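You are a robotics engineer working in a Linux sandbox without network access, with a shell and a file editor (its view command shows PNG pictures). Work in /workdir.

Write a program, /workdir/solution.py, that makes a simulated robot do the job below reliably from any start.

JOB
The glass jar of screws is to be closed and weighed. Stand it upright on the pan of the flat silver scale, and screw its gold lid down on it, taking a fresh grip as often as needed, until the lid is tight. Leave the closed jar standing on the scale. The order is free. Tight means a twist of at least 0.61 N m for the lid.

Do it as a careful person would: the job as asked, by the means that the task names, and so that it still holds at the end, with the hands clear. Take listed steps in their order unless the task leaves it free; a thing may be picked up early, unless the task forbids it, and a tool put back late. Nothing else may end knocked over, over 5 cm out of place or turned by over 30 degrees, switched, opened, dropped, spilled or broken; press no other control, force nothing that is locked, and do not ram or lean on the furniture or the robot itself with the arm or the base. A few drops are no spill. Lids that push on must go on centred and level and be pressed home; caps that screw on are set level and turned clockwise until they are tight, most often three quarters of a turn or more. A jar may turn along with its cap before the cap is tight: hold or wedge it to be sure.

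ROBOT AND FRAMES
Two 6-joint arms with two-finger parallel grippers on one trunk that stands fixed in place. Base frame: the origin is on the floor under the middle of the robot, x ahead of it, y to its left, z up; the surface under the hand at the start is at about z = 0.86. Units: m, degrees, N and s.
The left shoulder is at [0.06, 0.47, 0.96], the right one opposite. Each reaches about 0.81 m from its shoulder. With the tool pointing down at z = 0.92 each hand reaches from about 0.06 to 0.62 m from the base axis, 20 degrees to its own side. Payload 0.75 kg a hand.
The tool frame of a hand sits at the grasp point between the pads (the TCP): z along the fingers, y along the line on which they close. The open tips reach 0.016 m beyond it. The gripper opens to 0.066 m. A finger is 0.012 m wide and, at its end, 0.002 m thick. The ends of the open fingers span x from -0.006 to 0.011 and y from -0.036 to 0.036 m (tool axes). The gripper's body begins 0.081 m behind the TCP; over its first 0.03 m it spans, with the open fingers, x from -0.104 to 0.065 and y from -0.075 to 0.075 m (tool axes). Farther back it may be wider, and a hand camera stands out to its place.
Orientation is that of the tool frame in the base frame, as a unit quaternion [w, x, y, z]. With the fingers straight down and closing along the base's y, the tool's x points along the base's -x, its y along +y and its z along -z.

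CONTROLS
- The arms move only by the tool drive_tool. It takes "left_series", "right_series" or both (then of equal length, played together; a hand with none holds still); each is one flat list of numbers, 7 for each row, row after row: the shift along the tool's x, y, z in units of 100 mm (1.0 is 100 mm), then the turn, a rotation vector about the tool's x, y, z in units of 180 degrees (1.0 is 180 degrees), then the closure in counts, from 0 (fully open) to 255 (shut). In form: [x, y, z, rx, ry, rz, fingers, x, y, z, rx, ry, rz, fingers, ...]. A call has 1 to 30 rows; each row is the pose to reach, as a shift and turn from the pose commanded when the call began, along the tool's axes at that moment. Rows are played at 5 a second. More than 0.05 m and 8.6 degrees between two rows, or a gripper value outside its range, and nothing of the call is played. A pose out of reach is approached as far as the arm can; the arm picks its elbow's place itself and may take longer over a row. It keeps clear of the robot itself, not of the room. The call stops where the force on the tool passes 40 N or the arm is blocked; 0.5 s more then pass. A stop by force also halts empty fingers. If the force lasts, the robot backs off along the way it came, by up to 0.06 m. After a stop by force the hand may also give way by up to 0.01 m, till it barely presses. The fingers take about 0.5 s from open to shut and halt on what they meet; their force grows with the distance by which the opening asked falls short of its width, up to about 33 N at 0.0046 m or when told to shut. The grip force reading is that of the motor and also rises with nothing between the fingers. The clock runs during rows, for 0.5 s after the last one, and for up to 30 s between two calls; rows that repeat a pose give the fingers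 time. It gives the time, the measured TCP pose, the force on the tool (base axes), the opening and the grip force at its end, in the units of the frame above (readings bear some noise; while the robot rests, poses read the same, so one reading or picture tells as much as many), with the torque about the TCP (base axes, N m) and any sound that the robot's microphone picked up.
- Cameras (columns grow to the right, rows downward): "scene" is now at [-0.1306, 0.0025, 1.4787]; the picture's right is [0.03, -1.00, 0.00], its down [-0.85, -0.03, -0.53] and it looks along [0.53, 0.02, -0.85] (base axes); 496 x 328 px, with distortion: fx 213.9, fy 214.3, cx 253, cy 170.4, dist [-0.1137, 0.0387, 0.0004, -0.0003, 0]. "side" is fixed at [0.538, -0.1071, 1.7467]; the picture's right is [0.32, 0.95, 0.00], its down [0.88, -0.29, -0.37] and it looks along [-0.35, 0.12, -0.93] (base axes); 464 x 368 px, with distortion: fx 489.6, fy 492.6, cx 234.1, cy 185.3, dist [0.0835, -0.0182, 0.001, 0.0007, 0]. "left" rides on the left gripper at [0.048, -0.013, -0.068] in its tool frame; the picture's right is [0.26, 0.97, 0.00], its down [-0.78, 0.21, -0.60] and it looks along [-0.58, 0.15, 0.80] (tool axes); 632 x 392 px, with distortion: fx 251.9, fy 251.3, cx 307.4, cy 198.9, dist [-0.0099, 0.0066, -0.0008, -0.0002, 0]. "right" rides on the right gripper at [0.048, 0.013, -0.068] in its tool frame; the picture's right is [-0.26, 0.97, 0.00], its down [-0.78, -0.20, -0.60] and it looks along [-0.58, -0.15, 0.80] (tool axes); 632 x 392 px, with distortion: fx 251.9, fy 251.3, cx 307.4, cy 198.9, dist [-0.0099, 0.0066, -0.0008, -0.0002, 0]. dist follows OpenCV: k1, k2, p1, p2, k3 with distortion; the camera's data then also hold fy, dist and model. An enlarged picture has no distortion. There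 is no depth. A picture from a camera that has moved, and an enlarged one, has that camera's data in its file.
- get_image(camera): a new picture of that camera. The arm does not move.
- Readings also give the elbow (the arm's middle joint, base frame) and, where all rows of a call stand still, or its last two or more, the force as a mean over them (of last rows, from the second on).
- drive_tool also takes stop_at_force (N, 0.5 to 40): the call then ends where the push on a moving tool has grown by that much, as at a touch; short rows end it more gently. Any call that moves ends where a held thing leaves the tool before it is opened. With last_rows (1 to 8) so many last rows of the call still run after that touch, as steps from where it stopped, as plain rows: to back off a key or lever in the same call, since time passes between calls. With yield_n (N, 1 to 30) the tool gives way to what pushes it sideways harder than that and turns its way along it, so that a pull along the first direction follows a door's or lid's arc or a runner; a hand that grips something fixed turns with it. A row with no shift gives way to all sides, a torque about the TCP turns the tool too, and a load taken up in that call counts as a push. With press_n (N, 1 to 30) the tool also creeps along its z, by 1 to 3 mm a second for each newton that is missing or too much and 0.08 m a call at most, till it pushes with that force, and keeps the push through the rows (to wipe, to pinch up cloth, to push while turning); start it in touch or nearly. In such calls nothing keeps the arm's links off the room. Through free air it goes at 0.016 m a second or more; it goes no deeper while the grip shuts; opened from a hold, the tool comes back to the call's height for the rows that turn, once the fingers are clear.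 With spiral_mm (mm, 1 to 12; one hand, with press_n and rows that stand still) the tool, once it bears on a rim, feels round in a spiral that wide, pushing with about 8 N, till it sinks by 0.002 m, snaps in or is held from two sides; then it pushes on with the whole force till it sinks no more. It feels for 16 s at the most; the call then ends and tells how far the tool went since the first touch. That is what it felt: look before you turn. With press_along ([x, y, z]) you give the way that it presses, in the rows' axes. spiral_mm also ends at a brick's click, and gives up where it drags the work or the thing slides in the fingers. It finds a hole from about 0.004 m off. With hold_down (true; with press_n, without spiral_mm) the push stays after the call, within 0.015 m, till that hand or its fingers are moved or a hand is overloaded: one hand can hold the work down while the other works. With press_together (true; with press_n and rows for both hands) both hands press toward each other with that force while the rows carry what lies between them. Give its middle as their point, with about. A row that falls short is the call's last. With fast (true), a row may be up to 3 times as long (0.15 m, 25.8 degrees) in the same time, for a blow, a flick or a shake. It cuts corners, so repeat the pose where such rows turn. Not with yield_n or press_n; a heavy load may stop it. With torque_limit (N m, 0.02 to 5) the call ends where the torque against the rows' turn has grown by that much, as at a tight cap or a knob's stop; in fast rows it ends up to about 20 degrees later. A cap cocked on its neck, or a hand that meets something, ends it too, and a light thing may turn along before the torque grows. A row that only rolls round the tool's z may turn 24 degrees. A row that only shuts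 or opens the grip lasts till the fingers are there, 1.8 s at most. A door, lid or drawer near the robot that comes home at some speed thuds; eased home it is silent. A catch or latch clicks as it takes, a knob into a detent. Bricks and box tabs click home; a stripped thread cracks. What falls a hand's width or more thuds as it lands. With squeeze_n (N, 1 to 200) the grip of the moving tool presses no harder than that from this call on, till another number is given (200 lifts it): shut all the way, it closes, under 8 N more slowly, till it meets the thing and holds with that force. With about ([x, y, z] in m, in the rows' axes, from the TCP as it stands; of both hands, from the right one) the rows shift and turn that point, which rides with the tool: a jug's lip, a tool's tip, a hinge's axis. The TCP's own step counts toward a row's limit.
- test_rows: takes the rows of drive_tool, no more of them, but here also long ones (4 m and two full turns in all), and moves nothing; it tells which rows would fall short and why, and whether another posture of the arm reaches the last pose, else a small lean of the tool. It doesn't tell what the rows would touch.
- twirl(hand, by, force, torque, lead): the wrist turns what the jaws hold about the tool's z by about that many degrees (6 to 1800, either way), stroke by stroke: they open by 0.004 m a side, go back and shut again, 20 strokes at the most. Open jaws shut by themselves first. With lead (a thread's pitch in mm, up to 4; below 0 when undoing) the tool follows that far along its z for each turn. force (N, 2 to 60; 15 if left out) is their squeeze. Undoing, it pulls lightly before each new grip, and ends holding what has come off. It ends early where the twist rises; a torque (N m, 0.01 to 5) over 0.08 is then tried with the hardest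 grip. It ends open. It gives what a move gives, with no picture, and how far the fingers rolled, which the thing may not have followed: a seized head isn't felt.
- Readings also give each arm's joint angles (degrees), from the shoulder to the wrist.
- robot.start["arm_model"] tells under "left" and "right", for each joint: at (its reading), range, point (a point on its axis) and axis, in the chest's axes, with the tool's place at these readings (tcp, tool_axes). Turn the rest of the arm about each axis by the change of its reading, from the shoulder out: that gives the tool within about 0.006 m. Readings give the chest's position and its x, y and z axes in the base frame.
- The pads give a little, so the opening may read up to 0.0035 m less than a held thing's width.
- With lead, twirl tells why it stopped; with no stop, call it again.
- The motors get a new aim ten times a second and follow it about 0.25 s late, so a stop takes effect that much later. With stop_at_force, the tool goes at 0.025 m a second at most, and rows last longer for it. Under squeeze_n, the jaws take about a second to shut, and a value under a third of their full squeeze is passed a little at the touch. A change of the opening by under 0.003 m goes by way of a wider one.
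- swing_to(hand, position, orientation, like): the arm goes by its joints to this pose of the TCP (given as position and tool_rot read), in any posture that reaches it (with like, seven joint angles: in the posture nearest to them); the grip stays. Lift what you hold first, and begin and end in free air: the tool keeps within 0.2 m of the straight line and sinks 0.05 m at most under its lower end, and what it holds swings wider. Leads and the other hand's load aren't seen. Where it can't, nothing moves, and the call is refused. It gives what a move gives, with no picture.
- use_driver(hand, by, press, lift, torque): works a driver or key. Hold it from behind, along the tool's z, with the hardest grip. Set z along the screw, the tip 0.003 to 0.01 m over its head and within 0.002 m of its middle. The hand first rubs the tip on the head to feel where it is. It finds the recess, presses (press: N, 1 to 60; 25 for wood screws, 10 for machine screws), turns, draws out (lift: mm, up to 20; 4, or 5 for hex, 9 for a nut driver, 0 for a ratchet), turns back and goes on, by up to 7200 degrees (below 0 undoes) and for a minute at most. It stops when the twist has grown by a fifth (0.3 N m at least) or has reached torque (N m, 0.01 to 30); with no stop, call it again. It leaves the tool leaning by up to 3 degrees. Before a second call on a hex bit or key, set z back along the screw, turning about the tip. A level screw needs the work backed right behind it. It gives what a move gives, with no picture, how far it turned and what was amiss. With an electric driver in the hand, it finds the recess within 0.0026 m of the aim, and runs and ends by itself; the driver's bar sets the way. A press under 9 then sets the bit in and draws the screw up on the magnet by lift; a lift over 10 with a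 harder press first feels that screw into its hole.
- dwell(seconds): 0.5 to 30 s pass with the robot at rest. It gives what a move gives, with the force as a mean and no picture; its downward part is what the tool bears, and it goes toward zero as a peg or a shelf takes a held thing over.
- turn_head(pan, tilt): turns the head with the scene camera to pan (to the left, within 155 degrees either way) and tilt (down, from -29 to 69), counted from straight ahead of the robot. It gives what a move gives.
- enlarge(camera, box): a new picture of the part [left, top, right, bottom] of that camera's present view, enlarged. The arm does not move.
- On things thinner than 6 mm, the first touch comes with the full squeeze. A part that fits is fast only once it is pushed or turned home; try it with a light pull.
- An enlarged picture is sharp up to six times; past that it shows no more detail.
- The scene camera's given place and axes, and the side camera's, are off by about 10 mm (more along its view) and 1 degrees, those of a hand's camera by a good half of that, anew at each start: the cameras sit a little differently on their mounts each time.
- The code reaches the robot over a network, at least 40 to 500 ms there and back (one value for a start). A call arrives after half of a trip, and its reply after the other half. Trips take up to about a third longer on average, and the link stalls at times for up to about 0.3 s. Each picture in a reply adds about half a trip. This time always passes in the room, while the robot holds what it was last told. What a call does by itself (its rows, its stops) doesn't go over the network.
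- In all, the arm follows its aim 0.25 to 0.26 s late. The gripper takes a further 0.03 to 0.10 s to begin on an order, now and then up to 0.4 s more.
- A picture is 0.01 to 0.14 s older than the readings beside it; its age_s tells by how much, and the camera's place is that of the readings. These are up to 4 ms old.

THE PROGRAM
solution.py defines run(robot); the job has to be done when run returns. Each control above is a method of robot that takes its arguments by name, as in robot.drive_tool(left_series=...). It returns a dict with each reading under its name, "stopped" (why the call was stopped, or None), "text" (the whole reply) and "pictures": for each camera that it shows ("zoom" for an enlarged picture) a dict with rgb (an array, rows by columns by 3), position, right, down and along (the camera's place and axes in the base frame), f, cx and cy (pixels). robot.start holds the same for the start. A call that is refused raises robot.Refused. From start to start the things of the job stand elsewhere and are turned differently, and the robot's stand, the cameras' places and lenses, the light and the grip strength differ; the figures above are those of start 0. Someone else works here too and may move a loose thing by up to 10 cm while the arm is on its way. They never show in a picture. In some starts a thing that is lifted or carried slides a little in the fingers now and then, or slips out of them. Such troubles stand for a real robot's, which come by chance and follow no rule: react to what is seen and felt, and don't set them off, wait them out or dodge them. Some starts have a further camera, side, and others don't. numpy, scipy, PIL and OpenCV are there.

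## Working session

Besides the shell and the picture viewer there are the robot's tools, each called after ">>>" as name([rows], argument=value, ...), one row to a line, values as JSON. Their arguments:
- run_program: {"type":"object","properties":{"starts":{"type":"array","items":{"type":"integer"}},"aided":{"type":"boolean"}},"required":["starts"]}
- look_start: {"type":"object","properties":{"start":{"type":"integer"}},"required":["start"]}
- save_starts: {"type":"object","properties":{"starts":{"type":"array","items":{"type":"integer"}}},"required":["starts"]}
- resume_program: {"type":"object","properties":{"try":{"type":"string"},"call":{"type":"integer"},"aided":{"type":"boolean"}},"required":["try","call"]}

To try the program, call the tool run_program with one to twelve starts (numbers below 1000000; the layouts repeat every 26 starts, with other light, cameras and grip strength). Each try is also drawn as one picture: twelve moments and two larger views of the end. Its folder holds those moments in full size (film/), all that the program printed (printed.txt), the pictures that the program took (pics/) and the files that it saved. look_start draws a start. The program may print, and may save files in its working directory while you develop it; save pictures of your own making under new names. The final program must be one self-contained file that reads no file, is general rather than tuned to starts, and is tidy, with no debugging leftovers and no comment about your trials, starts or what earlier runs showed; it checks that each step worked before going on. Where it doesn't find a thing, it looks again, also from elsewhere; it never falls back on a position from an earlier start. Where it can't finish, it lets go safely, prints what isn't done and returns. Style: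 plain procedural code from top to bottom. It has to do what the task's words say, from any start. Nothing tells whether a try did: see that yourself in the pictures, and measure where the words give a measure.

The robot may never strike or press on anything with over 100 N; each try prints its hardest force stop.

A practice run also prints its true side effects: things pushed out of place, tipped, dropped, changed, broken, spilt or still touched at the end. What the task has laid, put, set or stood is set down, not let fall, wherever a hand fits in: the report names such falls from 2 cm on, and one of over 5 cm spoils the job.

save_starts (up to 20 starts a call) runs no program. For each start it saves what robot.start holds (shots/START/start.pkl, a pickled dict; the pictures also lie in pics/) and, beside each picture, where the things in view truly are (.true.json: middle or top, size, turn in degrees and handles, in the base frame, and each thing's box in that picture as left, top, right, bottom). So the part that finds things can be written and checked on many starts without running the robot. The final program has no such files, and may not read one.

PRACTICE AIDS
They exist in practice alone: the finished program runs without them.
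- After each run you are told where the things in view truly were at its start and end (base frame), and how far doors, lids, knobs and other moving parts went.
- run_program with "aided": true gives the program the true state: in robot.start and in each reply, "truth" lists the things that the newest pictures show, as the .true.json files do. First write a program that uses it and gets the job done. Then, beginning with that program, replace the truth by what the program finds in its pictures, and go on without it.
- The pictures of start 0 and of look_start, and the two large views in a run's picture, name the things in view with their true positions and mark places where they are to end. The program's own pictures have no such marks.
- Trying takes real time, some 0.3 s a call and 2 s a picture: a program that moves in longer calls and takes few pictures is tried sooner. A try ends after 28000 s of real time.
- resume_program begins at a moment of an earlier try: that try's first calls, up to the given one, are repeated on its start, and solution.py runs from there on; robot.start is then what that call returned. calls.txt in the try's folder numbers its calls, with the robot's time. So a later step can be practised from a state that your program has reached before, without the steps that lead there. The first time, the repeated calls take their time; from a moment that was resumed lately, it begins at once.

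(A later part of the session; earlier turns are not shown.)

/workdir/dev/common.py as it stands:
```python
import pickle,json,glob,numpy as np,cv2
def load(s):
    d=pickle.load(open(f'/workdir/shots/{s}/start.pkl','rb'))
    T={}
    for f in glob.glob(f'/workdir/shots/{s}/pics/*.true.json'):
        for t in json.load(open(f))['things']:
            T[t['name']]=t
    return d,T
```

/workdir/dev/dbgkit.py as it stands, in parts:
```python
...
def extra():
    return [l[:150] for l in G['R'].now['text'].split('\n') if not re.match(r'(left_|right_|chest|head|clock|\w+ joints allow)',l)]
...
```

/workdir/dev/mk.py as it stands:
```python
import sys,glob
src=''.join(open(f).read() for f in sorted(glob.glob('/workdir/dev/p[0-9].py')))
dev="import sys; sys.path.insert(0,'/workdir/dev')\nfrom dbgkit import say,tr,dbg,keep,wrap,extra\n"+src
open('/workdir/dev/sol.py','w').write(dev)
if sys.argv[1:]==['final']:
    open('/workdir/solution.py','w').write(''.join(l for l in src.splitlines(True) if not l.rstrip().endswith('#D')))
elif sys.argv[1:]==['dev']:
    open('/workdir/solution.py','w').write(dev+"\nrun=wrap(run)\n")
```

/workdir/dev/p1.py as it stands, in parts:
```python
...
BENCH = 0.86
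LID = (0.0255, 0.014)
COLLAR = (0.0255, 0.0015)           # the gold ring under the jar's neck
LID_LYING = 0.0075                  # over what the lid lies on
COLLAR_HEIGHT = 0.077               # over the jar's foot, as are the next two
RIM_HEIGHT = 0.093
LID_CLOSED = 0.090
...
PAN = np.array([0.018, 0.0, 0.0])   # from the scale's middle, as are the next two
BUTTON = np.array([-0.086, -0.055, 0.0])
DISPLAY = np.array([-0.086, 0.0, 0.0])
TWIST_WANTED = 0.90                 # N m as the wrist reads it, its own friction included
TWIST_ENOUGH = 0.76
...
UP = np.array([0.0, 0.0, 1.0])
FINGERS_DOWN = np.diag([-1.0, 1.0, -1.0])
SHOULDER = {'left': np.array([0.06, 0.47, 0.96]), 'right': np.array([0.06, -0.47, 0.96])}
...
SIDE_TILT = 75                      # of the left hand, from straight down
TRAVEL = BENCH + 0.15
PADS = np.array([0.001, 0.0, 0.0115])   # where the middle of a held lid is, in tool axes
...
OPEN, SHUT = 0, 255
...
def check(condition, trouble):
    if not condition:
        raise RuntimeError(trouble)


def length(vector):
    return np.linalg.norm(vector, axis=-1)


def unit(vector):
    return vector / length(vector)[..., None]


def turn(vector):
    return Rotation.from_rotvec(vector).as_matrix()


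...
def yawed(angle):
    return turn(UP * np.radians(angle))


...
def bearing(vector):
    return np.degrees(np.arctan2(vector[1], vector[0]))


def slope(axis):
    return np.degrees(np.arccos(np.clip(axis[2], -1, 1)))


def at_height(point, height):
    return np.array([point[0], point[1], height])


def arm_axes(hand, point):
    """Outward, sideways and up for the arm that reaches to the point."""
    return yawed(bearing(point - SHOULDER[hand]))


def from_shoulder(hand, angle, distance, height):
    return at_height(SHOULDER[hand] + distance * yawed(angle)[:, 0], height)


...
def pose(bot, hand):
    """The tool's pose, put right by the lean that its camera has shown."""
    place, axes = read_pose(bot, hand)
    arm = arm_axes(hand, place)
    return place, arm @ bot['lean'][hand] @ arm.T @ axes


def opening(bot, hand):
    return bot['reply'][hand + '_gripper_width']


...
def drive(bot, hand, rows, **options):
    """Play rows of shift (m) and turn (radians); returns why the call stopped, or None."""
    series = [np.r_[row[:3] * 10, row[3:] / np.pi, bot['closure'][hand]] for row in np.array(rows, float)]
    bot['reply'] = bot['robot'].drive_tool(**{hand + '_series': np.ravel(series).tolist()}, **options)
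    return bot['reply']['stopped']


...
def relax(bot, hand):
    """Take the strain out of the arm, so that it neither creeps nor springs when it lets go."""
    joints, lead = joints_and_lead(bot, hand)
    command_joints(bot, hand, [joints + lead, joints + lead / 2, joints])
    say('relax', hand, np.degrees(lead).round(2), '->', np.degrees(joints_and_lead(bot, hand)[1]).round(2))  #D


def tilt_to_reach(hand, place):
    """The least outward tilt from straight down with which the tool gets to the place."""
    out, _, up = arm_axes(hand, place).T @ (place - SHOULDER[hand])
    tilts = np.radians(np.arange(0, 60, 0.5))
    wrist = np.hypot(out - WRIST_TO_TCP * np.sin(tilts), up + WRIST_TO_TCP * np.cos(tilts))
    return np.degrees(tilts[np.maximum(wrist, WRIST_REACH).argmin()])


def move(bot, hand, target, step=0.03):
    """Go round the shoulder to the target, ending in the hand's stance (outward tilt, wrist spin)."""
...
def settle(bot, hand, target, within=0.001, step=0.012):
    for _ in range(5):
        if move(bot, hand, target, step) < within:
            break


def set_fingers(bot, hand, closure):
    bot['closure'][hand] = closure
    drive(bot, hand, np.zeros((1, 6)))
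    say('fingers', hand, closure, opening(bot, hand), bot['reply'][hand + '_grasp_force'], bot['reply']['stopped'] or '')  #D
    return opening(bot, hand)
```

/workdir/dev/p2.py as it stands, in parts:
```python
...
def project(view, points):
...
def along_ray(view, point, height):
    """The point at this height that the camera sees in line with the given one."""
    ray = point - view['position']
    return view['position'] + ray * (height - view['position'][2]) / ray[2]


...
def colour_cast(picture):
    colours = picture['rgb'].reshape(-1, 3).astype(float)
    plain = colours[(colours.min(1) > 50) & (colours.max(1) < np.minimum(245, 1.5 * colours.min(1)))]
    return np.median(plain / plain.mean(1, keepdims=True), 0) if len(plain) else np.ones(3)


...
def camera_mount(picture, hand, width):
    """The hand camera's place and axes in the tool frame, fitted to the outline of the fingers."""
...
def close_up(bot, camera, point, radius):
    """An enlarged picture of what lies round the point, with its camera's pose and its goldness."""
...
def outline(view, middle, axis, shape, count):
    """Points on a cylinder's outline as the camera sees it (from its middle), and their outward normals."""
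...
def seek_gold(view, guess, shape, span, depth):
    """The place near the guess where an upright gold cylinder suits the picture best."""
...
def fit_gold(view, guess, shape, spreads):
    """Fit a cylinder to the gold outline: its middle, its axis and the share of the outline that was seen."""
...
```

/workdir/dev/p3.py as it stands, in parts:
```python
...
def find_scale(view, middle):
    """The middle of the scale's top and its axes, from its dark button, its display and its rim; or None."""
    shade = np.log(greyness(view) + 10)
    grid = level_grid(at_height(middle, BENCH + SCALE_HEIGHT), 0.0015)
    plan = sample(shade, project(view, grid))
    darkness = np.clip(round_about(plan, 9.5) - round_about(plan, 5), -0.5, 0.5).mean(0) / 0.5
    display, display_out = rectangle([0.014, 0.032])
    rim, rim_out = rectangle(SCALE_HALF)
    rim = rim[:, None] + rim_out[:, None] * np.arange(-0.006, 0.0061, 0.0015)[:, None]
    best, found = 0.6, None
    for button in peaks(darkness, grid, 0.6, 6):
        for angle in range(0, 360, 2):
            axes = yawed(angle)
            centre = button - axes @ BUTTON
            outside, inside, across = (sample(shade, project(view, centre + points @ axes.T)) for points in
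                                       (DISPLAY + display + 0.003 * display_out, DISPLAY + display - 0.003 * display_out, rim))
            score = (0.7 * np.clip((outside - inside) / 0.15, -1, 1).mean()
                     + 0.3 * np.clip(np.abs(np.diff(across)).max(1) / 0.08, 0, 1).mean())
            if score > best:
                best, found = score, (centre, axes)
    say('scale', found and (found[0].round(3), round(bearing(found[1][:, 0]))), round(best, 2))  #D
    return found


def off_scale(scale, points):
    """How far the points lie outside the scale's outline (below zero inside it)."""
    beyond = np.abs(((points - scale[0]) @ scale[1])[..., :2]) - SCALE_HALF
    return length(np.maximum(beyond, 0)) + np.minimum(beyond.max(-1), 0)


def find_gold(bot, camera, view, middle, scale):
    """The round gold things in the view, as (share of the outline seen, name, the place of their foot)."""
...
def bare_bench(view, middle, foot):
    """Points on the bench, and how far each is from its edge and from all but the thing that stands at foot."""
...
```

View /workdir/dev/a.png

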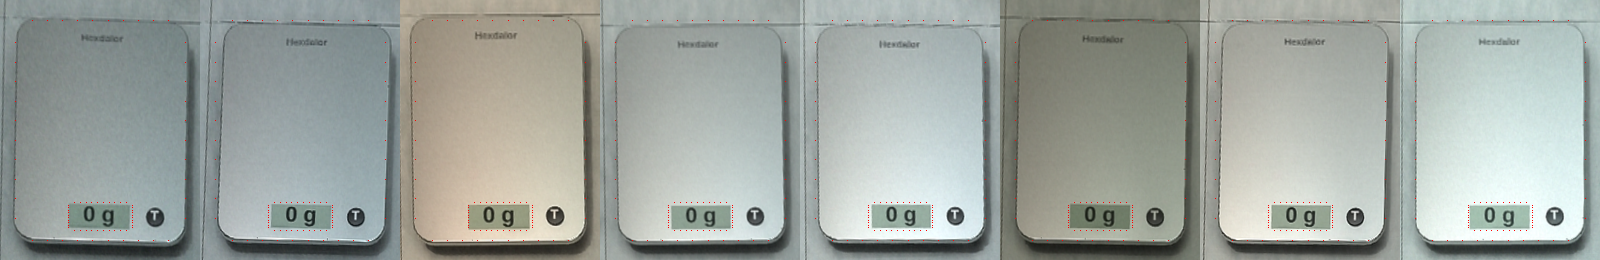

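```bash
cd /workdir/dev; sed -i 's/\[-0.086, -0.055, 0.0\]/[-0.086, -0.057, 0.0]/' p1.py; sed -i 's/rectangle(\[0.014, 0.032\])/rectangle([0.012, 0.030])/' p3.py
cat >> p3.py <<'E'
def viewpoints(bot):
    """Bring the cameras to bear one after another; yields a camera and the patch of bench to look at."""
    patches = [np.array([x, y, BENCH + 0.03]) for x, y in ((0.39, 0.12), (0.39, -0.14), (0.39, -0.33), (0.58, -0.1))]
    for pan, tilt in ((0, 50), (-15, 42)):
        bot['reply'] = bot['robot'].turn_head(pan=pan, tilt=tilt)
        bot['pictures']['scene'] = bot['robot'].get_image(camera='scene')['pictures']['scene']
        yield from (('scene', patch) for patch in patches)
    if 'side' in bot['pictures']:
        yield from (('side', patch) for patch in patches)
    for angle in (20, 55):
        bot['stance']['right'] = (0, 0)
        move(bot, 'right', from_shoulder('right', angle, 0.3, BENCH + 0.27))
        yield 'right', from_shoulder('right', angle, 0.5, BENCH + 0.03)


def survey(bot):
    """Find the scale, the jar and the lid, looking from more and more places until all are seen."""
    scene, surest = {'scale': None, 'jar': None, 'lid': None, 'capped': False}, {'jar': 0, 'lid': 0}
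    for camera, patch in viewpoints(bot):
        view = close_up(bot, camera, patch, 0.18)
        scene['scale'] = scene['scale'] or find_scale(view, patch)
        for seen, name, foot in find_gold(bot, camera, view, patch, scene['scale']):
            thing = name.split()[-1]
            say('found', camera, name, foot.round(3), round(seen, 2))  #D
            if seen > surest[thing] - 0.05:
                surest[thing], scene[thing] = seen, foot
                scene['room', thing] = bare_bench(view, patch, foot)
                if thing == 'jar':
                    scene['capped'] = name == 'capped jar'
        if patch[1] < 0 and scene['scale'] and surest['jar'] > 0.75 and (scene['capped'] or surest['lid'] > 0.75):
            break
    tr()  #D
    check(scene['scale'], 'the scale is not to be seen')
    check(surest['jar'], 'the jar is not to be seen standing')
    check(scene['capped'] or surest['lid'], 'the lid is not to be seen')
    return scene


def look(bot, hand, guess, shape, span, level=False):
    """The middle of an upright thing near the hand. With level, its axis also tells how the hand leans."""
    view = close_up(bot, hand, guess, 0.032 + span)
    guess = seek_gold(view, guess, shape, span, max(span, 0.008))
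    middle, axis, seen = fit_gold(view, guess, shape, [0.05] * 3 + [0.1 if level else 0.004] * 3)
    say('look', hand[0], middle.round(4), np.degrees(axis[:2]).round(1), 'seen %.2f' % seen, 'rel', ((middle - pose(bot, hand)[0]) * 1000).round(1))  #D
    check(seen > 0.5, f'the {hand} hand does not find the {"lid" if shape == LID else "jar"} where it was')
    if level and seen > 0.7 and slope(axis) < 9:
        place, arm = pose(bot, hand)[0], arm_axes(hand, middle)
        righting = turn(np.cross(axis, UP))
        bot['lean'][hand] = arm.T @ righting @ arm @ bot['lean'][hand]
        middle = place + righting @ (middle - place)
    return middle


def look_at_held_lid(bot, offset):
    """The middle of the lid between the right fingers (in tool axes), and its axis."""
    place, axes = pose(bot, 'right')
    view = close_up(bot, 'right', place + axes @ offset, 0.04)
    guess = seek_gold(view, place + axes @ offset, LID, 0.008, 0.008)
    middle, axis, seen = fit_gold(view, guess, LID, [0.05] * 3 + [0.1] * 3)
    say('held lid', (axes.T @ (middle - place) * 1000).round(1), 'at', middle.round(4), np.degrees(axis[:2]).round(1), 'seen %.2f' % seen, opening(bot, 'right'))  #D
    check(seen > 0.4 and opening(bot, 'right') > 0.04, 'the lid has left the hand')
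    return axes.T @ (middle - place), axis


def look_past_lid(bot, guess, offset, span):
    """The middle of the collar, whose height is known, from the part that the held lid leaves in view."""
    place, axes = pose(bot, 'right')
    view = close_up(bot, 'right', guess, 0.032 + span)
    lid = place + axes @ offset
    cover = project(view, lid + outline(view, lid, UP, (LID[0] + 0.002, LID[1] + 0.005), 60)[0])
    cv2.fillConvexPoly(view['gold'], cover.astype(np.int32), 0)
    middle = along_ray(view, seek_gold(view, guess, COLLAR, span, 0), guess[2])
    middle, _, seen = fit_gold(view, middle, COLLAR, [0.05, 0.05, 0.0002] + [0.002] * 3)
    say('past lid', middle.round(4), 'seen %.2f' % seen)  #D
    check(seen > 0.25, 'the right hand does not find the jar where it was')
    return at_height(middle, guess[2])


E
cat > p4.py <<'E'
# ---------------------------------------------------------------- where to work

def holding_margin(scale, points):
    """By how much the left hand can hold a jar at the points: in reach, with its camera clear of the scale."""
    offsets = (points - SHOULDER['left']) * [1, 1, 0]
    camera = off_scale(scale, points - 0.105 * unit(offsets)) - 0.03
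    return np.min([0.745 - length(offsets), length(offsets) - 0.5, camera], 0)


def working_margin(scene, thing, points):
    """By how much the points suit as the place of the jar or of the lid."""
    reach = length((points - SHOULDER['right'])[..., :2])
    if thing == 'lid':
        return np.min([0.57 - reach, reach - 0.22, length((points - scene['jar'])[..., :2]) - 0.055], 0)
    apart = 1 + 0 * reach if scene['capped'] else length((points - scene['lid'])[..., :2]) - 0.065
    return np.min([0.52 - reach, reach - 0.25, apart, holding_margin(scene['scale'], points)], 0)


def choose_place(scene, thing):
    """The bare place on the bench that suits the thing, not far from where it is."""
    points, room = scene['room', thing]
    margin = np.min([working_margin(scene, thing, points), room - 0.025, off_scale(scene['scale'], points) - 0.04], 0)
    best = (np.minimum(margin, 0.04) - 0.03 * length(points - scene[thing])).argmax()
    say('place for', thing, points[best].round(3), 'margin %.3f room %.3f' % (margin[best], room[best]))  #D
    check(margin[best] > 0.008, f'there is no free place for the {thing}')
    return points[best]


# ---------------------------------------------------------------- handling

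def rest_place(hand):
    return from_shoulder(hand, -20, 0.4, BENCH + 0.17) if hand == 'left' else from_shoulder(hand, 5, 0.25, BENCH + 0.24)


def set_down(bot, hand, target):
    """Lower what the hand holds until it bears, which should be with the tool at the target."""
    settle(bot, hand, target + UP * 0.012, 0.003)
    for _ in range(8):
        before = pose(bot, hand)[0][2]
        move(bot, hand, at_height(target, before - 0.007), 0.003)
        say('   lower', ((pose(bot, hand)[0] - target) * 1000).round(1))  #D
        if before - pose(bot, hand)[0][2] < 0.0015:
            break
    relax(bot, hand)
    bot['taken from'][hand] = None


def withdraw(bot, hand):
    """Put back whatever the hand has lifted, let go, and go to its resting place."""
    origin = bot['taken from'][hand]
    if origin is not None and opening(bot, hand) > 0.03:
        move(bot, hand, at_height(origin, max(pose(bot, hand)[0][2], origin[2] + 0.015)))
        set_down(bot, hand, origin)
    bot['taken from'][hand] = None
    if bot['closure'][hand] != OPEN:
        relax(bot, hand)
        set_fingers(bot, hand, OPEN)
    place = pose(bot, hand)[0]
    if length(place - rest_place(hand)) < 0.03:
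        return
    if hand == 'left':
        back = -arm_axes(hand, place)[:, 0]
        move(bot, hand, place + 0.03 * back + 0.035 * UP, 0.008)
        move(bot, hand, at_height(place + 0.09 * back, place[2] + 0.05))
        move(bot, hand, from_shoulder(hand, bearing(-back), 0.38, TRAVEL))
    else:
        if place[2] < TRAVEL:
            move(bot, hand, place + 0.025 * UP, 0.008)
            move(bot, hand, at_height(place, TRAVEL + 0.02))
        move(bot, hand, from_shoulder(hand, bearing(place - SHOULDER[hand]) - 10, 0.28, TRAVEL + 0.05))
        bot['stance'][hand] = (0, 0)
    move(bot, hand, rest_place(hand))


def withdraw_both(bot):
    """The right hand leaves first, unless it needs the left out of the way to put the lid back."""
    for hand in ('right', 'left') if bot['taken from']['right'] is None else ('left', 'right'):
        withdraw(bot, hand)


def take_from_above(bot, middle, shape, spin, tilt=0):
    """Grip the lid, or the jar's neck, with the right hand. Returns the thing's middle as that hand sees it."""
    bot['stance']['right'] = (tilt, spin)
    move(bot, 'right', at_height(middle, max(TRAVEL, middle[2] + 0.08)))
    middle = look(bot, 'right', middle, shape, 0.04)
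    for gap, span in ((0.05, 0.015), (0.02, 0.008), (0, 0.006), (0, 0)):
        pads = pose(bot, 'right')[1] @ PADS
        target = middle - pads + UP * (gap + (0.009 if shape == COLLAR else 0))
        if length(target - pose(bot, 'right')[0]) > 0.001:
            settle(bot, 'right', target, 0.001 + gap / 12)
        if span:
            middle = look(bot, 'right', middle, shape, span, level=shape == COLLAR and gap == 0.02)
    width = set_fingers(bot, 'right', SHUT)
    tr()  #D
    check(0.038 < width < 0.054, 'the right hand closed on nothing that fits')
    bot['taken from']['right'] = pose(bot, 'right')[0]
    return middle


def bring_nearer(bot, scene, thing):
    """Move the jar or the lid, low over the bench, to where the hands can work with it."""
    foot, goal = scene[thing], choose_place(scene, thing)
    shape, height = (LID, LID_LYING) if thing == 'lid' else (LID, LID_CLOSED) if scene['capped'] else (COLLAR, COLLAR_HEIGHT)
    way = np.linspace(foot, goal, 20)
    other = scene['jar' if thing == 'lid' else 'lid']
    lift = 0.016 if off_scale(scene['scale'], way).min() > 0.045 else 0.036
    if not scene['capped'] and length((way - other)[:, :2]).min() < (0.075 if thing == 'jar' else 0.14):
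        lift = 0.036 if thing == 'jar' else 0.115
    tilt = tilt_to_reach('right', foot + UP * (height + 0.04) + 0.015 * arm_axes('right', foot)[:, 0])
    take_from_above(bot, foot + UP * height, shape, 0, tilt)
    start = pose(bot, 'right')[0]
    settle(bot, 'right', start + UP * lift, 0.004)
    move(bot, 'right', at_height(start + goal - foot, start[2] + lift), 0.015)
    set_down(bot, 'right', start + goal - foot)


def hold_jar(bot, foot, capped):
    """Grip the jar's body from the side with the left hand, coming down past its narrower top."""
    shape, height = (LID, LID_CLOSED) if capped else (COLLAR, COLLAR_HEIGHT)
    top = foot + UP * height
    distance = length((top - SHOULDER['left'])[:2])
    move(bot, 'left', from_shoulder('left', bearing(top - SHOULDER['left']), 0.38, TRAVEL))
    for back, span in ((min(0.14, distance - 0.36), 0.04), (0.06, 0.016), (0.006, 0.01), (0.006, 0.006)):
        out = arm_axes('left', top)[:, 0]
        settle(bot, 'left', top - out * back + UP * (0.09 - height), 0.001 + back / 25, 0.02)
        top = look(bot, 'left', top, shape, span, level=back < 0.1)
    settle(bot, 'left', top - out * 0.006 + UP * (0.078 - height), 0.001, 0.008)
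    settle(bot, 'left', top - out * 0.006 + UP * (0.056 - height), 0.0012, 0.006)
    width = set_fingers(bot, 'left', SHUT)
    tr()  #D
    check(0.054 < width < 0.063, 'the left hand did not get hold of the jar')
    relax(bot, 'left')


E
cat > p5.py <<'E'
# ---------------------------------------------------------------- the job

def stroke_spin(jar):
    """The right wrist's spin at which a quarter turn begins that keeps the two grippers apart."""
    facing = bearing(jar - SHOULDER['right']) - bearing(jar - SHOULDER['left'])
    return min(facing - 45, 75)


def find_top(bot, scene):
    """Look at the jar from above with the empty right hand, which also shows how that hand leans."""
    shape, height = (LID, LID_CLOSED) if scene['capped'] else (COLLAR, COLLAR_HEIGHT)
    bot['stance']['right'] = (0, stroke_spin(scene['jar']))
    move(bot, 'right', scene['jar'] + UP * (RIM_HEIGHT + 0.07))
    top = look(bot, 'right', scene['jar'] + UP * height, shape, 0.04)
    for span in (0.015, 0.006):
        settle(bot, 'right', top + UP * (RIM_HEIGHT - height + 0.025), 0.002)
        top = look(bot, 'right', top, shape, span, level=not scene['capped'])
    move(bot, 'right', scene['jar'] + UP * (RIM_HEIGHT + 0.07))
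    return top


def put_lid_on(bot, scene):
    """Fetch the lid, take hold of the jar, and set the lid level on its neck. Returns the collar's middle."""
    collar = find_top(bot, scene)
    lid = scene['lid'] + UP * LID_LYING
    spin = stroke_spin(collar)
    if length(scene['jar'] - scene['lid']) < 0.13:
        spin = (bearing(lid - SHOULDER['right']) - bearing(scene['jar'] - lid) + 180) % 360 - 180
    take_from_above(bot, lid, LID, np.clip(spin, -150, 150))
    move(bot, 'right', at_height(pose(bot, 'right')[0], TRAVEL + 0.01), 0.02)

    bot['stance']['right'] = (0, stroke_spin(collar))
    aside = 0.026 * (arm_axes('right', collar) @ yawed(-stroke_spin(collar)))[:, 0]
    settle(bot, 'right', collar + aside + UP * 0.115, 0.004, 0.025)
    offset, _ = look_at_held_lid(bot, PADS)
    collar = look_past_lid(bot, collar, offset, 0.015)
    hold_jar(bot, scene['jar'], False)

    collar = look_past_lid(bot, collar, offset, 0.03)
    settle(bot, 'right', collar + 0.8 * aside + UP * (0.035 + offset[2]), 0.002)
    offset, axis = look_at_held_lid(bot, offset)
    check(slope(axis) < 8, 'the lid hangs askew in the fingers')
    collar = look_past_lid(bot, collar, offset, 0.01)
    on_rim = RIM_HEIGHT - COLLAR_HEIGHT + LID_LYING
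    for gap in (0.009, 0.003):
        settle(bot, 'right', collar + UP * (on_rim + gap) - pose(bot, 'right')[1] @ offset, 0.0008)
    for options in ({'press_n': 4}, {'press_n': 8, 'spiral_mm': 5}):
        drive(bot, 'right', np.zeros((12, 6)), **options)
        say('press', options, extra())  #D
        offset, axis = look_at_held_lid(bot, offset)
        place, axes = pose(bot, 'right')
        tr(); say('   over collar', ((place + axes @ offset - collar) * 1000).round(1))  #D
        if (place + axes @ offset - collar)[2] < on_rim - 0.005:
            break
    check((place + axes @ offset - collar)[2] < on_rim - 0.003, 'the lid did not go down over the neck')
    bot['taken from']['right'] = None
    return place + axes @ offset


def wrist_spin(bot):
    return bot['reply']['right_joint angles'][-1]


def twist(bot):
    return bot['reply']['right_ft_torque'][2]


def grip_lid_afresh(bot, lid, spin):
    """Let go of the lid on the jar, turn the wrist back to the spin, and close on the lid's middle again."""
    if bot['closure']['right'] != OPEN:
        relax(bot, 'right')
        set_fingers(bot, 'right', OPEN)
    bot['stance']['right'] = (0, spin)
    move(bot, 'right', lid + UP * PADS[2], 0.012)
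    lid = look(bot, 'right', lid, LID, 0.008)
    settle(bot, 'right', lid - pose(bot, 'right')[1] @ PADS, 0.0008)
    check(0.045 < set_fingers(bot, 'right', SHUT) < 0.054, 'the right hand did not get hold of the lid')
    return lid


def screw_down(bot, lid):
    """Turn the gripped lid clockwise, a quarter turn per grip, until the twist says that it is tight."""
    first = stroke_spin(lid)
    bears, most = False, 0
    for _ in range(14):
        if not bears:
            angles = np.linspace(0, first + 90 - wrist_spin(bot), 16)[1:]
            drive(bot, 'right', np.outer(np.radians(angles), np.r_[0, 0, 0, UP]), press_n=3, torque_limit=0.25)
            bears = bool(bot['reply']['stopped']) or twist(bot) > 0.3
            say('stroke', wrist_spin(bot), 'M', twist(bot), bot['reply']['left_ft_torque'][2], opening(bot, 'left'), opening(bot, 'right'), pose(bot, 'right')[0], (bot['reply']['stopped'] or '')[:80])  #D
        while bears and wrist_spin(bot) < first + 88 and most < TWIST_WANTED:
            before = wrist_spin(bot)
            drive(bot, 'right', np.tile(np.r_[0, 0, 0, UP * np.radians(4)], (3, 1)))
            say('  tighten', wrist_spin(bot), 'M', twist(bot), bot['reply']['left_ft_torque'][2], opening(bot, 'left'), opening(bot, 'right'), (bot['reply']['stopped'] or '')[:80])  #D
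            if opening(bot, 'right') < 0.044 or wrist_spin(bot) < before + 0.2:
                break
            most = max(most, twist(bot))
        tr()  #D
        check(opening(bot, 'left') > 0.05, 'the jar has left the hand')
        if most >= TWIST_ENOUGH:
            return
        lid = grip_lid_afresh(bot, lid, first)
    check(False, 'the lid turns without getting tight')


def close_jar(bot, scene):
    if scene['capped']:
        hold_jar(bot, scene['jar'], True)
        lid = find_top(bot, scene)
        lid = grip_lid_afresh(bot, lid, stroke_spin(lid))
    else:
        lid = put_lid_on(bot, scene)
    screw_down(bot, lid)


def pan_middle(scale):
    return scale[0] + scale[1] @ PAN


def stand_on_scale(bot, scene):
    hold_jar(bot, scene['jar'], True)
    start = bot['taken from']['left'] = pose(bot, 'left')[0]
    goal = start + pan_middle(scene['scale']) - scene['jar']
    settle(bot, 'left', at_height(start, goal[2] + 0.02), 0.004)
    move(bot, 'left', goal + UP * 0.02, 0.02)
    check(opening(bot, 'left') > 0.04, 'the jar has left the hand')
    set_down(bot, 'left', goal)


def get_ready(robot):
    """Gather the robot's state, and find out just how the hand cameras sit."""
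    start = robot.start
    bot = {'robot': robot, 'reply': start, 'model': start['arm_model'], 'pictures': dict(start['pictures']),
           'cast': {camera: colour_cast(picture) for camera, picture in start['pictures'].items()},
           'stance': {'left': (SIDE_TILT, 0), 'right': (0, 0)}, 'closure': dict.fromkeys(SHOULDER, OPEN),
           'lean': dict.fromkeys(SHOULDER, np.eye(3)), 'taken from': dict.fromkeys(SHOULDER)}
    bot['mount'] = {hand: camera_mount(start['pictures'][hand], hand, opening(bot, hand)) for hand in SHOULDER}
    move(bot, 'right', rest_place('right'))
    place = rest_place('left')
    axes = arm_axes('left', place) @ turn([0, -np.radians(SIDE_TILT), 0]) @ FINGERS_DOWN
    bot['reply'] = robot.swing_to(hand='left', position=place.tolist(), like=[20, -15, 0, 147, 0, -30, 0],
                                  orientation=np.roll(Rotation.from_matrix(axes).as_quat(), 1).tolist())
    return bot


def run(robot):
    bot = get_ready(robot)
    tight, troubles = False, 0
    for _ in range(20):
        try:
            withdraw_both(bot)
            if troubles > 2:
                break
            scene = survey(bot)
            tight = tight and scene['capped']
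            jar, scale = scene['jar'], scene['scale']
            if tight and length((jar - pan_middle(scale))[:2]) < 0.03:
                print('The closed jar stands on the scale.')
                return
            if tight and (jar[2] > BENCH or holding_margin(scale, jar) > -0.005):
                stand_on_scale(bot, scene)
            elif working_margin(scene, 'jar', jar) < 0.005:
                bring_nearer(bot, scene, 'jar')
            elif not scene['capped'] and working_margin(scene, 'lid', scene['lid']) < 0:
                bring_nearer(bot, scene, 'lid')
            else:
                close_jar(bot, scene)
                tight = True
        except (RuntimeError, robot.Refused) as trouble:
            troubles += 1
            say('TROUBLE', trouble); tr()  #D
            print('Trouble:', trouble)
    print('Not done:', 'the jar is not on the scale.' if tight else 'the lid is not tight and the jar is not on the scale.')
E
python3 mk.py dev; python3 -c "import sol"; python3 -c "
from common import *
import numpy as np
A=np.array([np.r_[load(s)[0]['left_position'],load(s)[0]['right_position'],load(s)[0]['chest position'],load(s)[0]['arm_model']['left']['point'][1]] for s in range(40)]); print(A.min(0),A.max(0))"
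```

```text
[ 2.5820e-01  2.8100e-02  1.0999e+00  2.6120e-01 -7.4790e-01  1.0944e+00
 -2.0000e-04 -2.0000e-04  9.5970e-01  6.0000e-02  4.7000e-01  0.0000e+00] [ 3.9720e-01  4.7060e-01  1.1578e+00  3.8730e-01 -9.2800e-02  1.1879e+00
  2.0000e-04  2.0000e-04  9.6020e-01  6.0000e-02  4.7000e-01  0.0000e+00]
```

>>> run_program(starts=[2], aided=true)

```text
start 2: the program ran to its end; ended at 237 s after 275 calls; force stops 0; side effects: none; picture: runs/011_start2/film.png
truly, at the start (base frame, m): screw jar middle [0.372, -0.142, 0.906], turned 29.0 degrees; kitchen scale pan top [0.418, 0.15, 0.878], turned -90.0 degrees; kitchen scale tare button middle [0.314, 0.095, 0.879], slid to -0.0 (shut 0.0, open 0.002); lid middle [0.3, -0.02, 0.867], turned -90.0 degrees; kitchen scale middle [0.4, 0.15, 0.869], turned -90.0 degrees; test card middle [0.31, 0.325, 0.86], turned 0.0 degrees; label roll middle [0.6, 0.05, 0.886], turned -90.0 degrees; short rail clamp middle [0.595, -0.353, 0.866], turned -81.0 degrees; relay socket middle [0.618, -0.305, 0.869], turned -89.0 degrees; relay socket middle [0.637, -0.312, 0.885], turned -50.0 degrees; long rail clamp middle [0.593, -0.38, 0.866], turned -90.0 degrees; relay socket middle [0.632, -0.373, 0.885], turned -70.0 degrees; relay socket middle [0.667, -0.313, 0.897], turned -106.0 degrees; relay socket middle [0.63, -0.369, 0.869], turned -67.0 degrees
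truly, at the end (base frame, m): screw jar middle [0.376, -0.136, 0.906], turned 32.0 degrees; kitchen scale pan top [0.418, 0.15, 0.878], turned -90.0 degrees; rubber stamp middle [0.6, 0.31, 0.899], turned -80.0 degrees; test card middle [0.31, 0.325, 0.86], turned 0.0 degrees; kitchen scale middle [0.4, 0.15, 0.869], turned -90.0 degrees; microfibre cloth middle [0.412, 0.548, 0.863], its own corners [[0.287, 0.676, 0.863], [0.282, 0.432, 0.864], [0.529, 0.426, 0.863], [0.533, 0.669, 0.864]], 100% lying open; ink pad middle [0.685, 0.32, 0.866], turned -90.0 degrees; dryer heat dial middle [0.731, 0.45, 0.986], turned to -50.0 degrees (shut -50.0, open 50.0); kitchen scale tare button middle [0.314, 0.095, 0.879], slid to -0.0 (shut 0.0, open 0.002); printer power switch middle [0.707, 0.174, 0.945], turned to -25.0 degrees (shut -25.0, open 25.0); lid middle [0.376, -0.136, 0.949], turned -1.0 degrees; label roll middle [0.6, 0.05, 0.886], turned -90.0 degrees; print key middle [0.712, 0.11, 0.935], slid to -0.0 (shut 0.0, open 0.004); long rail clamp middle [0.593, -0.38, 0.866], turned -90.0 degrees; grey terminal block with a red wire middle [0.594, -0.449, 0.864], turned -90.0 degrees; dryer door middle [0.73, 0.597, 0.988], turned to 0.0 degrees (shut 0.0, open 110.0)
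truly, parts that move: kitchen scale tare button slides from 0 (shut) to 2 (open) mm: -0 at the start, -0 to -0 on the way, -0 at the end; dryer heat dial turns from -50 (shut) to 50 (open) degrees: -50 at the start, -50 to -50 on the way, -50 at the end; printer power switch turns from -25 (shut) to 25 (open) degrees: -25 at the start, -25 to -25 on the way, -25 at the end; print key slides from 0 (shut) to 4 (open) mm: -0 at the start, -0 to -0 on the way, -0 at the end; dryer door turns from 0 (shut) to 110 (open) degrees: 0 at the start, 0 to 0 on the way, 0 at the end; printer lid turns from 0 (shut) to 105 (open) degrees: -0 at the start, -0 to -0 on the way, -0 at the end; grey push button cap slides from 0 (shut) to 5 (open) mm: -0 at the start, -0 to -0 on the way, -0 at the end; dryer heat switch turns from -25 (shut) to 25 (open) degrees: -25 at the start, -25 to -25 on the way, -25 at the end
Trouble: the lid is not to be seen
Trouble: the lid is not to be seen
Trouble: the lid is not to be seen
Not done: the jar is not on the scale.
```

```bash
cd /workdir; cut -c1-190 runs/011_start2/out.txt | head -95; grep move runs/011_start2/all.txt | head -60 | awk '{printf "%s ", $1; sub(/.*err/,""); sub(/q.*/,""); printf "%s;", $0}'
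```

```text
0 0s mount left [-3.3  0.4  7. ] [-0.1  0.5 -0.4] 1.0
0 0s mount right [-4.4  0.   5.6] [-0.2  0.4 -0.2] 0.984375
5 9s scale (array([0.383, 0.16 , 0.878]), 0) 0.99
9 9s found scene lid [ 0.282 -0.012  0.86 ] 0.94
9 9s found scene open jar [ 0.355 -0.133  0.86 ] 0.99
12 9s found scene open jar [ 0.355 -0.133  0.86 ] 1.0
12 9s found scene lid [ 0.282 -0.012  0.86 ] 0.96
12 9s       T jar [0.372, -0.142, 0.906] y29.0 t0 z[0.86, 0.953] lid [0.3, -0.02, 0.867] y-90.0 t0 z[0.86, 0.875]
14 16s look r [ 0.3755 -0.1446  0.9366] [ 0. -0.] seen 1.00 rel [ 20.9 -11.9 -85.4]
16 18s look r [ 0.3744 -0.1443  0.9367] [-0.3 -0.1] seen 1.00 rel [ -1.9   0.4 -39.2]
19 21s look r [ 0.3743 -0.1444  0.9369] [0.5 0.1] seen 1.00 rel [  0.2   0.9 -41. ]
22 24s look r [ 0.306  -0.0219  0.866 ] [-0. -0.] seen 0.93 rel [  26.1  -10.8 -143.1]
24 27s look r [ 0.3034 -0.0219  0.8674] [-0.1  0. ] seen 0.93 rel [ -6.2  -1.  -60.4]
26 29s look r [ 0.303  -0.0212  0.8681] [-0.1  0.1] seen 0.94 rel [ -1.7  -0.2 -30.4]
32 36s look r [ 0.3025 -0.021   0.8683] [-0.2  0.1] seen 0.88 rel [ -1.4  -0.5 -13.6]
37 43s fingers right 255 0.0495 33.2 
37 43s       T jar [0.372, -0.142, 0.906] y29.0 t0 z[0.86, 0.953] lid [0.3, -0.02, 0.868] y-90.0 t0 z[0.86, 0.876]
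40 48s held lid [ 0.9 -0.3 11.4] at [ 0.396  -0.1496  1.0405] [-1.7  0.5] seen 0.86 0.0495
41 48s past lid [ 0.3754 -0.1456  0.9368] seen 0.72
44 54s look l [ 0.3612 -0.1742  0.944 ] [-0.2 -0.1] seen 0.64 rel [  69.5 -165.9   -7. ]
46 56s look l [ 0.3585 -0.1565  0.9404] [-2.2 -0.4] seen 0.92 rel [ 22.4 -38.3 -15.1]
52 63s look l [ 0.3585 -0.1541  0.9394] [-0.4  0.3] seen 0.94 rel [  2.5  -2.6 -15.2]
55 66s look l [ 0.358  -0.154   0.9391] [0.1 0. ] seen 0.93 rel [  1.8  -5.  -14.2]
66 82s fingers left 255 0.0591 33.0 
66 82s       T jar [0.371, -0.142, 0.907] y30.0 t0 z[0.86, 0.953] lid [0.393, -0.15, 1.045] y-108.0 t1 z[1.037, 1.053]
67 83s relax left [ 0.36  0.12  1.11  0.01 -0.26  0.  ] -> [-0.15 -0.23 -0.33 -0.11  0.37 -0.3 ]
68 83s past lid [ 0.3742 -0.1456  0.9369] seen 0.76
70 85s held lid [ 1.1 -0.2 11.4] at [ 0.393  -0.1519  0.9732] [-1.8  0.8] seen 0.87 0.0495
71 85s past lid [ 0.3736 -0.145   0.9371] seen 0.63
80 99s press {'press_n': 4} []
81 99s held lid [ 2.8 -0.1 10.5] at [ 0.3728 -0.1431  0.9555] [-6.2 -0.1] seen 0.71 0.0495
81 99s       T jar [0.373, -0.141, 0.91] y30.0 t1 z[0.863, 0.957] lid [0.372, -0.142, 0.955] y-105.0 t1 z[0.947, 0.963]
81 99s    over collar [-0.8  1.8 18.6]
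82 117s press {'press_n': 8, 'spiral_mm': 5} ['the right tool went since the first touch: [-0.0032, -0.0017, -0.0033]']
83 117s held lid [ 2.8 -0.1  9.6] at [ 0.3702 -0.1442  0.9524] [-5.9 -1. ] seen 0.71 0.0498
83 117s       T jar [0.37, -0.142, 0.907] y30.0 t1 z[0.86, 0.954] lid [0.37, -0.143, 0.952] y-104.0 t1 z[0.944, 0.961]
83 117s    over collar [-3.4  0.8 15.5]
84 120s stroke 153.6 M 0.04 -0.02 0.0587 0.0495 [ 0.371  -0.1491  0.9618] 
84 120s       T jar [0.369, -0.143, 0.908] y30.0 t4 z[0.859, 0.957] lid [0.371, -0.146, 0.952] y165.0 t4 z[0.942, 0.962]
85 122s relax right [-1.1   1.06  0.58 -0.23  0.37  0.18] -> [ 0.02 -0.2   0.41 -0.37 -0.28 -0.12]
86 122s fingers right 0 0.0657 0.0 
88 127s look r [ 0.3746 -0.1442  0.9559] [0.  0.3] seen 0.64 rel [ 3.1 -0.  -7.2]
94 135s fingers right 255 0.0492 32.8 
95 140s stroke 154.3 M 0.07 -0.04 0.0587 0.0488 [ 0.3768 -0.1413  0.9627] 
95 140s       T jar [0.375, -0.139, 0.909] y30.0 t2 z[0.861, 0.957] lid [0.375, -0.141, 0.953] y74.0 t2 z[0.944, 0.961]
96 141s relax right [-0.25  1.51  0.96 -0.34 -0.03  0.27] -> [ 0.36  0.08 -0.08 -0.2   0.11  0.28]
97 142s fingers right 0 0.0657 0.0 
99 146s look r [ 0.3771 -0.1422  0.9557] [-0.2  0.2] seen 0.66 rel [  1.1   2.1 -14.3]
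103 152s fingers right 255 0.0495 32.9 
104 155s stroke 134.0 M -0.42 0.34 0.0587 0.0488 [ 0.3785 -0.1406  0.9631] stopped in row 13 (right hand): the torque grew by the amount asked; the command
105 156s   tighten 134.4 M 0.42 -0.29 0.0587 0.0488 
106 157s   tighten 137.9 M 0.49 -0.39 0.0587 0.0488 
107 158s   tighten 141.3 M 0.67 -0.56 0.0587 0.0488 
108 160s   tighten 145.0 M 0.77 -0.62 0.0587 0.0485 
109 161s   tighten 148.4 M 0.96 -0.8 0.0587 0.0485 
109 161s       T jar [0.377, -0.138, 0.909] y31.0 t2 z[0.861, 0.957] lid [0.376, -0.139, 0.952] y-2.0 t2 z[0.943, 0.96]
110 162s relax right [-0.25  1.25  0.07  0.49  0.29  3.84] -> [-0.   -0.51  0.07 -0.09 -0.24  0.24]
111 163s fingers right 0 0.0657 0.0 
116 176s relax left [-0.13  0.1   0.02 -0.06 -0.04 -0.14] -> [ 0.12 -0.09 -0.13  0.06  0.21  0.18]
117 177s fingers left 0 0.066 0.1 
124 188s scale (array([0.381, 0.163, 0.878]), 2) 0.99
128 188s found scene open jar [ 0.375 -0.131  0.86 ] 0.72
130 188s found scene open jar [ 0.375 -0.131  0.86 ] 0.7
133 188s found scene open jar [ 0.375 -0.131  0.86 ] 0.72
135 188s found scene open jar [ 0.375 -0.131  0.86 ] 0.71
142 191s found scene open jar [ 0.375 -0.127  0.86 ] 0.69
145 191s found scene open jar [ 0.375 -0.127  0.86 ] 0.77
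148 191s found scene open jar [ 0.375 -0.127  0.86 ] 0.79
151 191s found scene open jar [ 0.375 -0.127  0.86 ] 0.73
157 191s found side open jar [ 0.392 -0.147  0.86 ] 0.94
159 191s found side open jar [ 0.392 -0.147  0.86 ] 0.94
162 191s found side open jar [ 0.392 -0.147  0.86 ] 0.94
171 199s found right open jar [ 0.396 -0.126  0.86 ] 0.84
171 199s       T jar [0.376, -0.136, 0.906] y32.0 t0 z[0.86, 0.953] lid [0.376, -0.136, 0.949] y-1.0 t0 z[0.942, 0.957]
171 199s TROUBLE the lid is not to be seen
171 199s       T jar [0.376, -0.136, 0.906] y32.0 t0 z[0.86, 0.953] lid [0.376, -0.136, 0.949] y-1.0 t0 z[0.942, 0.957]
176 205s scale (array([0.382, 0.16 , 0.878]), 0) 0.99
180 205s found scene open jar [ 0.375 -0.132  0.86 ] 0.72
182 205s found scene open jar [ 0.375 -0.131  0.86 ] 0.69
185 205s found scene open jar [ 0.375 -0.131  0.86 ] 0.68
187 205s found scene open jar [ 0.375 -0.131  0.86 ] 0.69
194 208s found scene open jar [ 0.375 -0.128  0.86 ] 0.71
196 208s found scene open jar [ 0.375 -0.128  0.86 ] 0.77
199 208s found scene open jar [ 0.375 -0.128  0.86 ] 0.7
202 208s found scene open jar [ 0.375 -0.128  0.86 ] 0.72
208 208s found side open jar [ 0.392 -0.147  0.86 ] 0.94
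210 208s found side open jar [ 0.392 -0.147  0.86 ] 0.94
213 208s found side open jar [ 0.392 -0.147  0.86 ] 0.94
222 216s found right open jar [ 0.395 -0.126  0.86 ] 0.87
222 216s       T jar [0.376, -0.136, 0.906] y32.0 t0 z[0.86, 0.953] lid [0.376, -0.136, 0.949] y-1.0 t0 z[0.942, 0.957]
222 216s TROUBLE the lid is not to be seen
222 216s       T jar [0.376, -0.136, 0.906] y32.0 t0 z[0.86, 0.953] lid [0.376, -0.136, 0.949] y-1.0 t0 z[0.942, 0.957]
227 221s scale (array([0.383, 0.16 , 0.878]), 0) 0.99
231 221s found scene open jar [ 0.375 -0.131  0.86 ] 0.71
234 221s found scene open jar [ 0.375 -0.131  0.86 ] 0.67
1  [ 0.5 -0.1  3.3] ;13  [-0.1  0.1 -1. ] ;15  [ 0.8 -0.1 -1.7] ;17  [-0.1 -0.5 -2.3] ;18  [-0.2 -0.9  0.2] ;20  [-1.  -0.3  0. ] ;21  [-2.3  1.  -0.9] ;23  [2.6 1.  0.3] ;25  [ 0.3  0.9 -0.4] ;27  [-2.1 -0.8  0.6] ;28  [ 0.4 -0.8 -1.2] ;29  [ 1.4 -0.4  0.5] ;30  [-1.4  0.2 -0.9] ;31  [-0.1  0.7  2.3] ;33  [ 1.3  0.1 -0.6] ;34  [-1.4  0.7 -0.8] ;35  [0.6 0.8 2.1] ;36  [-0.2  0.3  0.2] ;38  [ 1.2 -0.1 -0.7] ;39  [-2.5  2.6 -0. ] ;42  [1.3 0.5 2.6] ;43  [-1.5 -1.3  1. ] ;45  [ 0.3  1.7 -1.5] ;47  [-1.1 -0.1 -3.4] ;48  [ 1.1 -1.1  0.1] ;49  [ 0.7 -1.   1.3] ;50  [ 2.7  2.6 -2.4] ;51  [ 0.7 -0.3  1.8] ;53  [-1.1  0.8 -3.6] ;54  [ 0.4 -0.4  0.9] ;56  [-0.6 -1.4  3.1] ;57  [ 1.3  1.3 -1.3] ;58  [-0.7  0.2 -1.3] ;59  [ 0.1  0.3 -1.4] ;60  [-1.8 -0.9 -0.4] ;61  [-1.9 -1.1  1.2] ;62  [-0.9 -0.3 -1.1] ;63  [ 1.9  1.7 -1.5] ;64  [1.8 0.3 0.6] ;65  [-1.  -0.5  0.1] ;69  [ 0.1 -0.2  1.3] ;72  [ 0.3 -0.7 -1.7] ;73  [-0.1  0.5  3.5] ;74  [-1.1  0.4 -1.1] ;75  [ 0.  -0.6 -1.5] ;76  [-0.1  1.9 -0.1] ;77  [0.2 0.3 1.2] ;78  [ 0.2  0.3 -1.2] ;79  [-0.3  0.4  0.1] ;87  [ 1.3 -0.  -0.8] ;89  [-2.3 -0.  -0.3] ;90  [1.1 2.  0.2] ;91  [-0.5 -1.9 -1.5] ;92  [0.9 0.6 0.8] ;93  [-1.  -0.5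 -0.5] ;98  [ 1.4 -0.1  2.6] ;100  [-0.1  0.3  0.9] ;101  [ 0.3 -0.4 -2.8] ;102  [-0.6 -0.1  0. ] ;112  [ 0.4 -0.8  0.4] ;
```

```bash
cd /workdir; python3 -c "
import cv2
a=cv2.imread('runs/011_start2/dbg.png'); cv2.imwrite('dev/a.png',a[:1000])"
```

```text
(no output)
```

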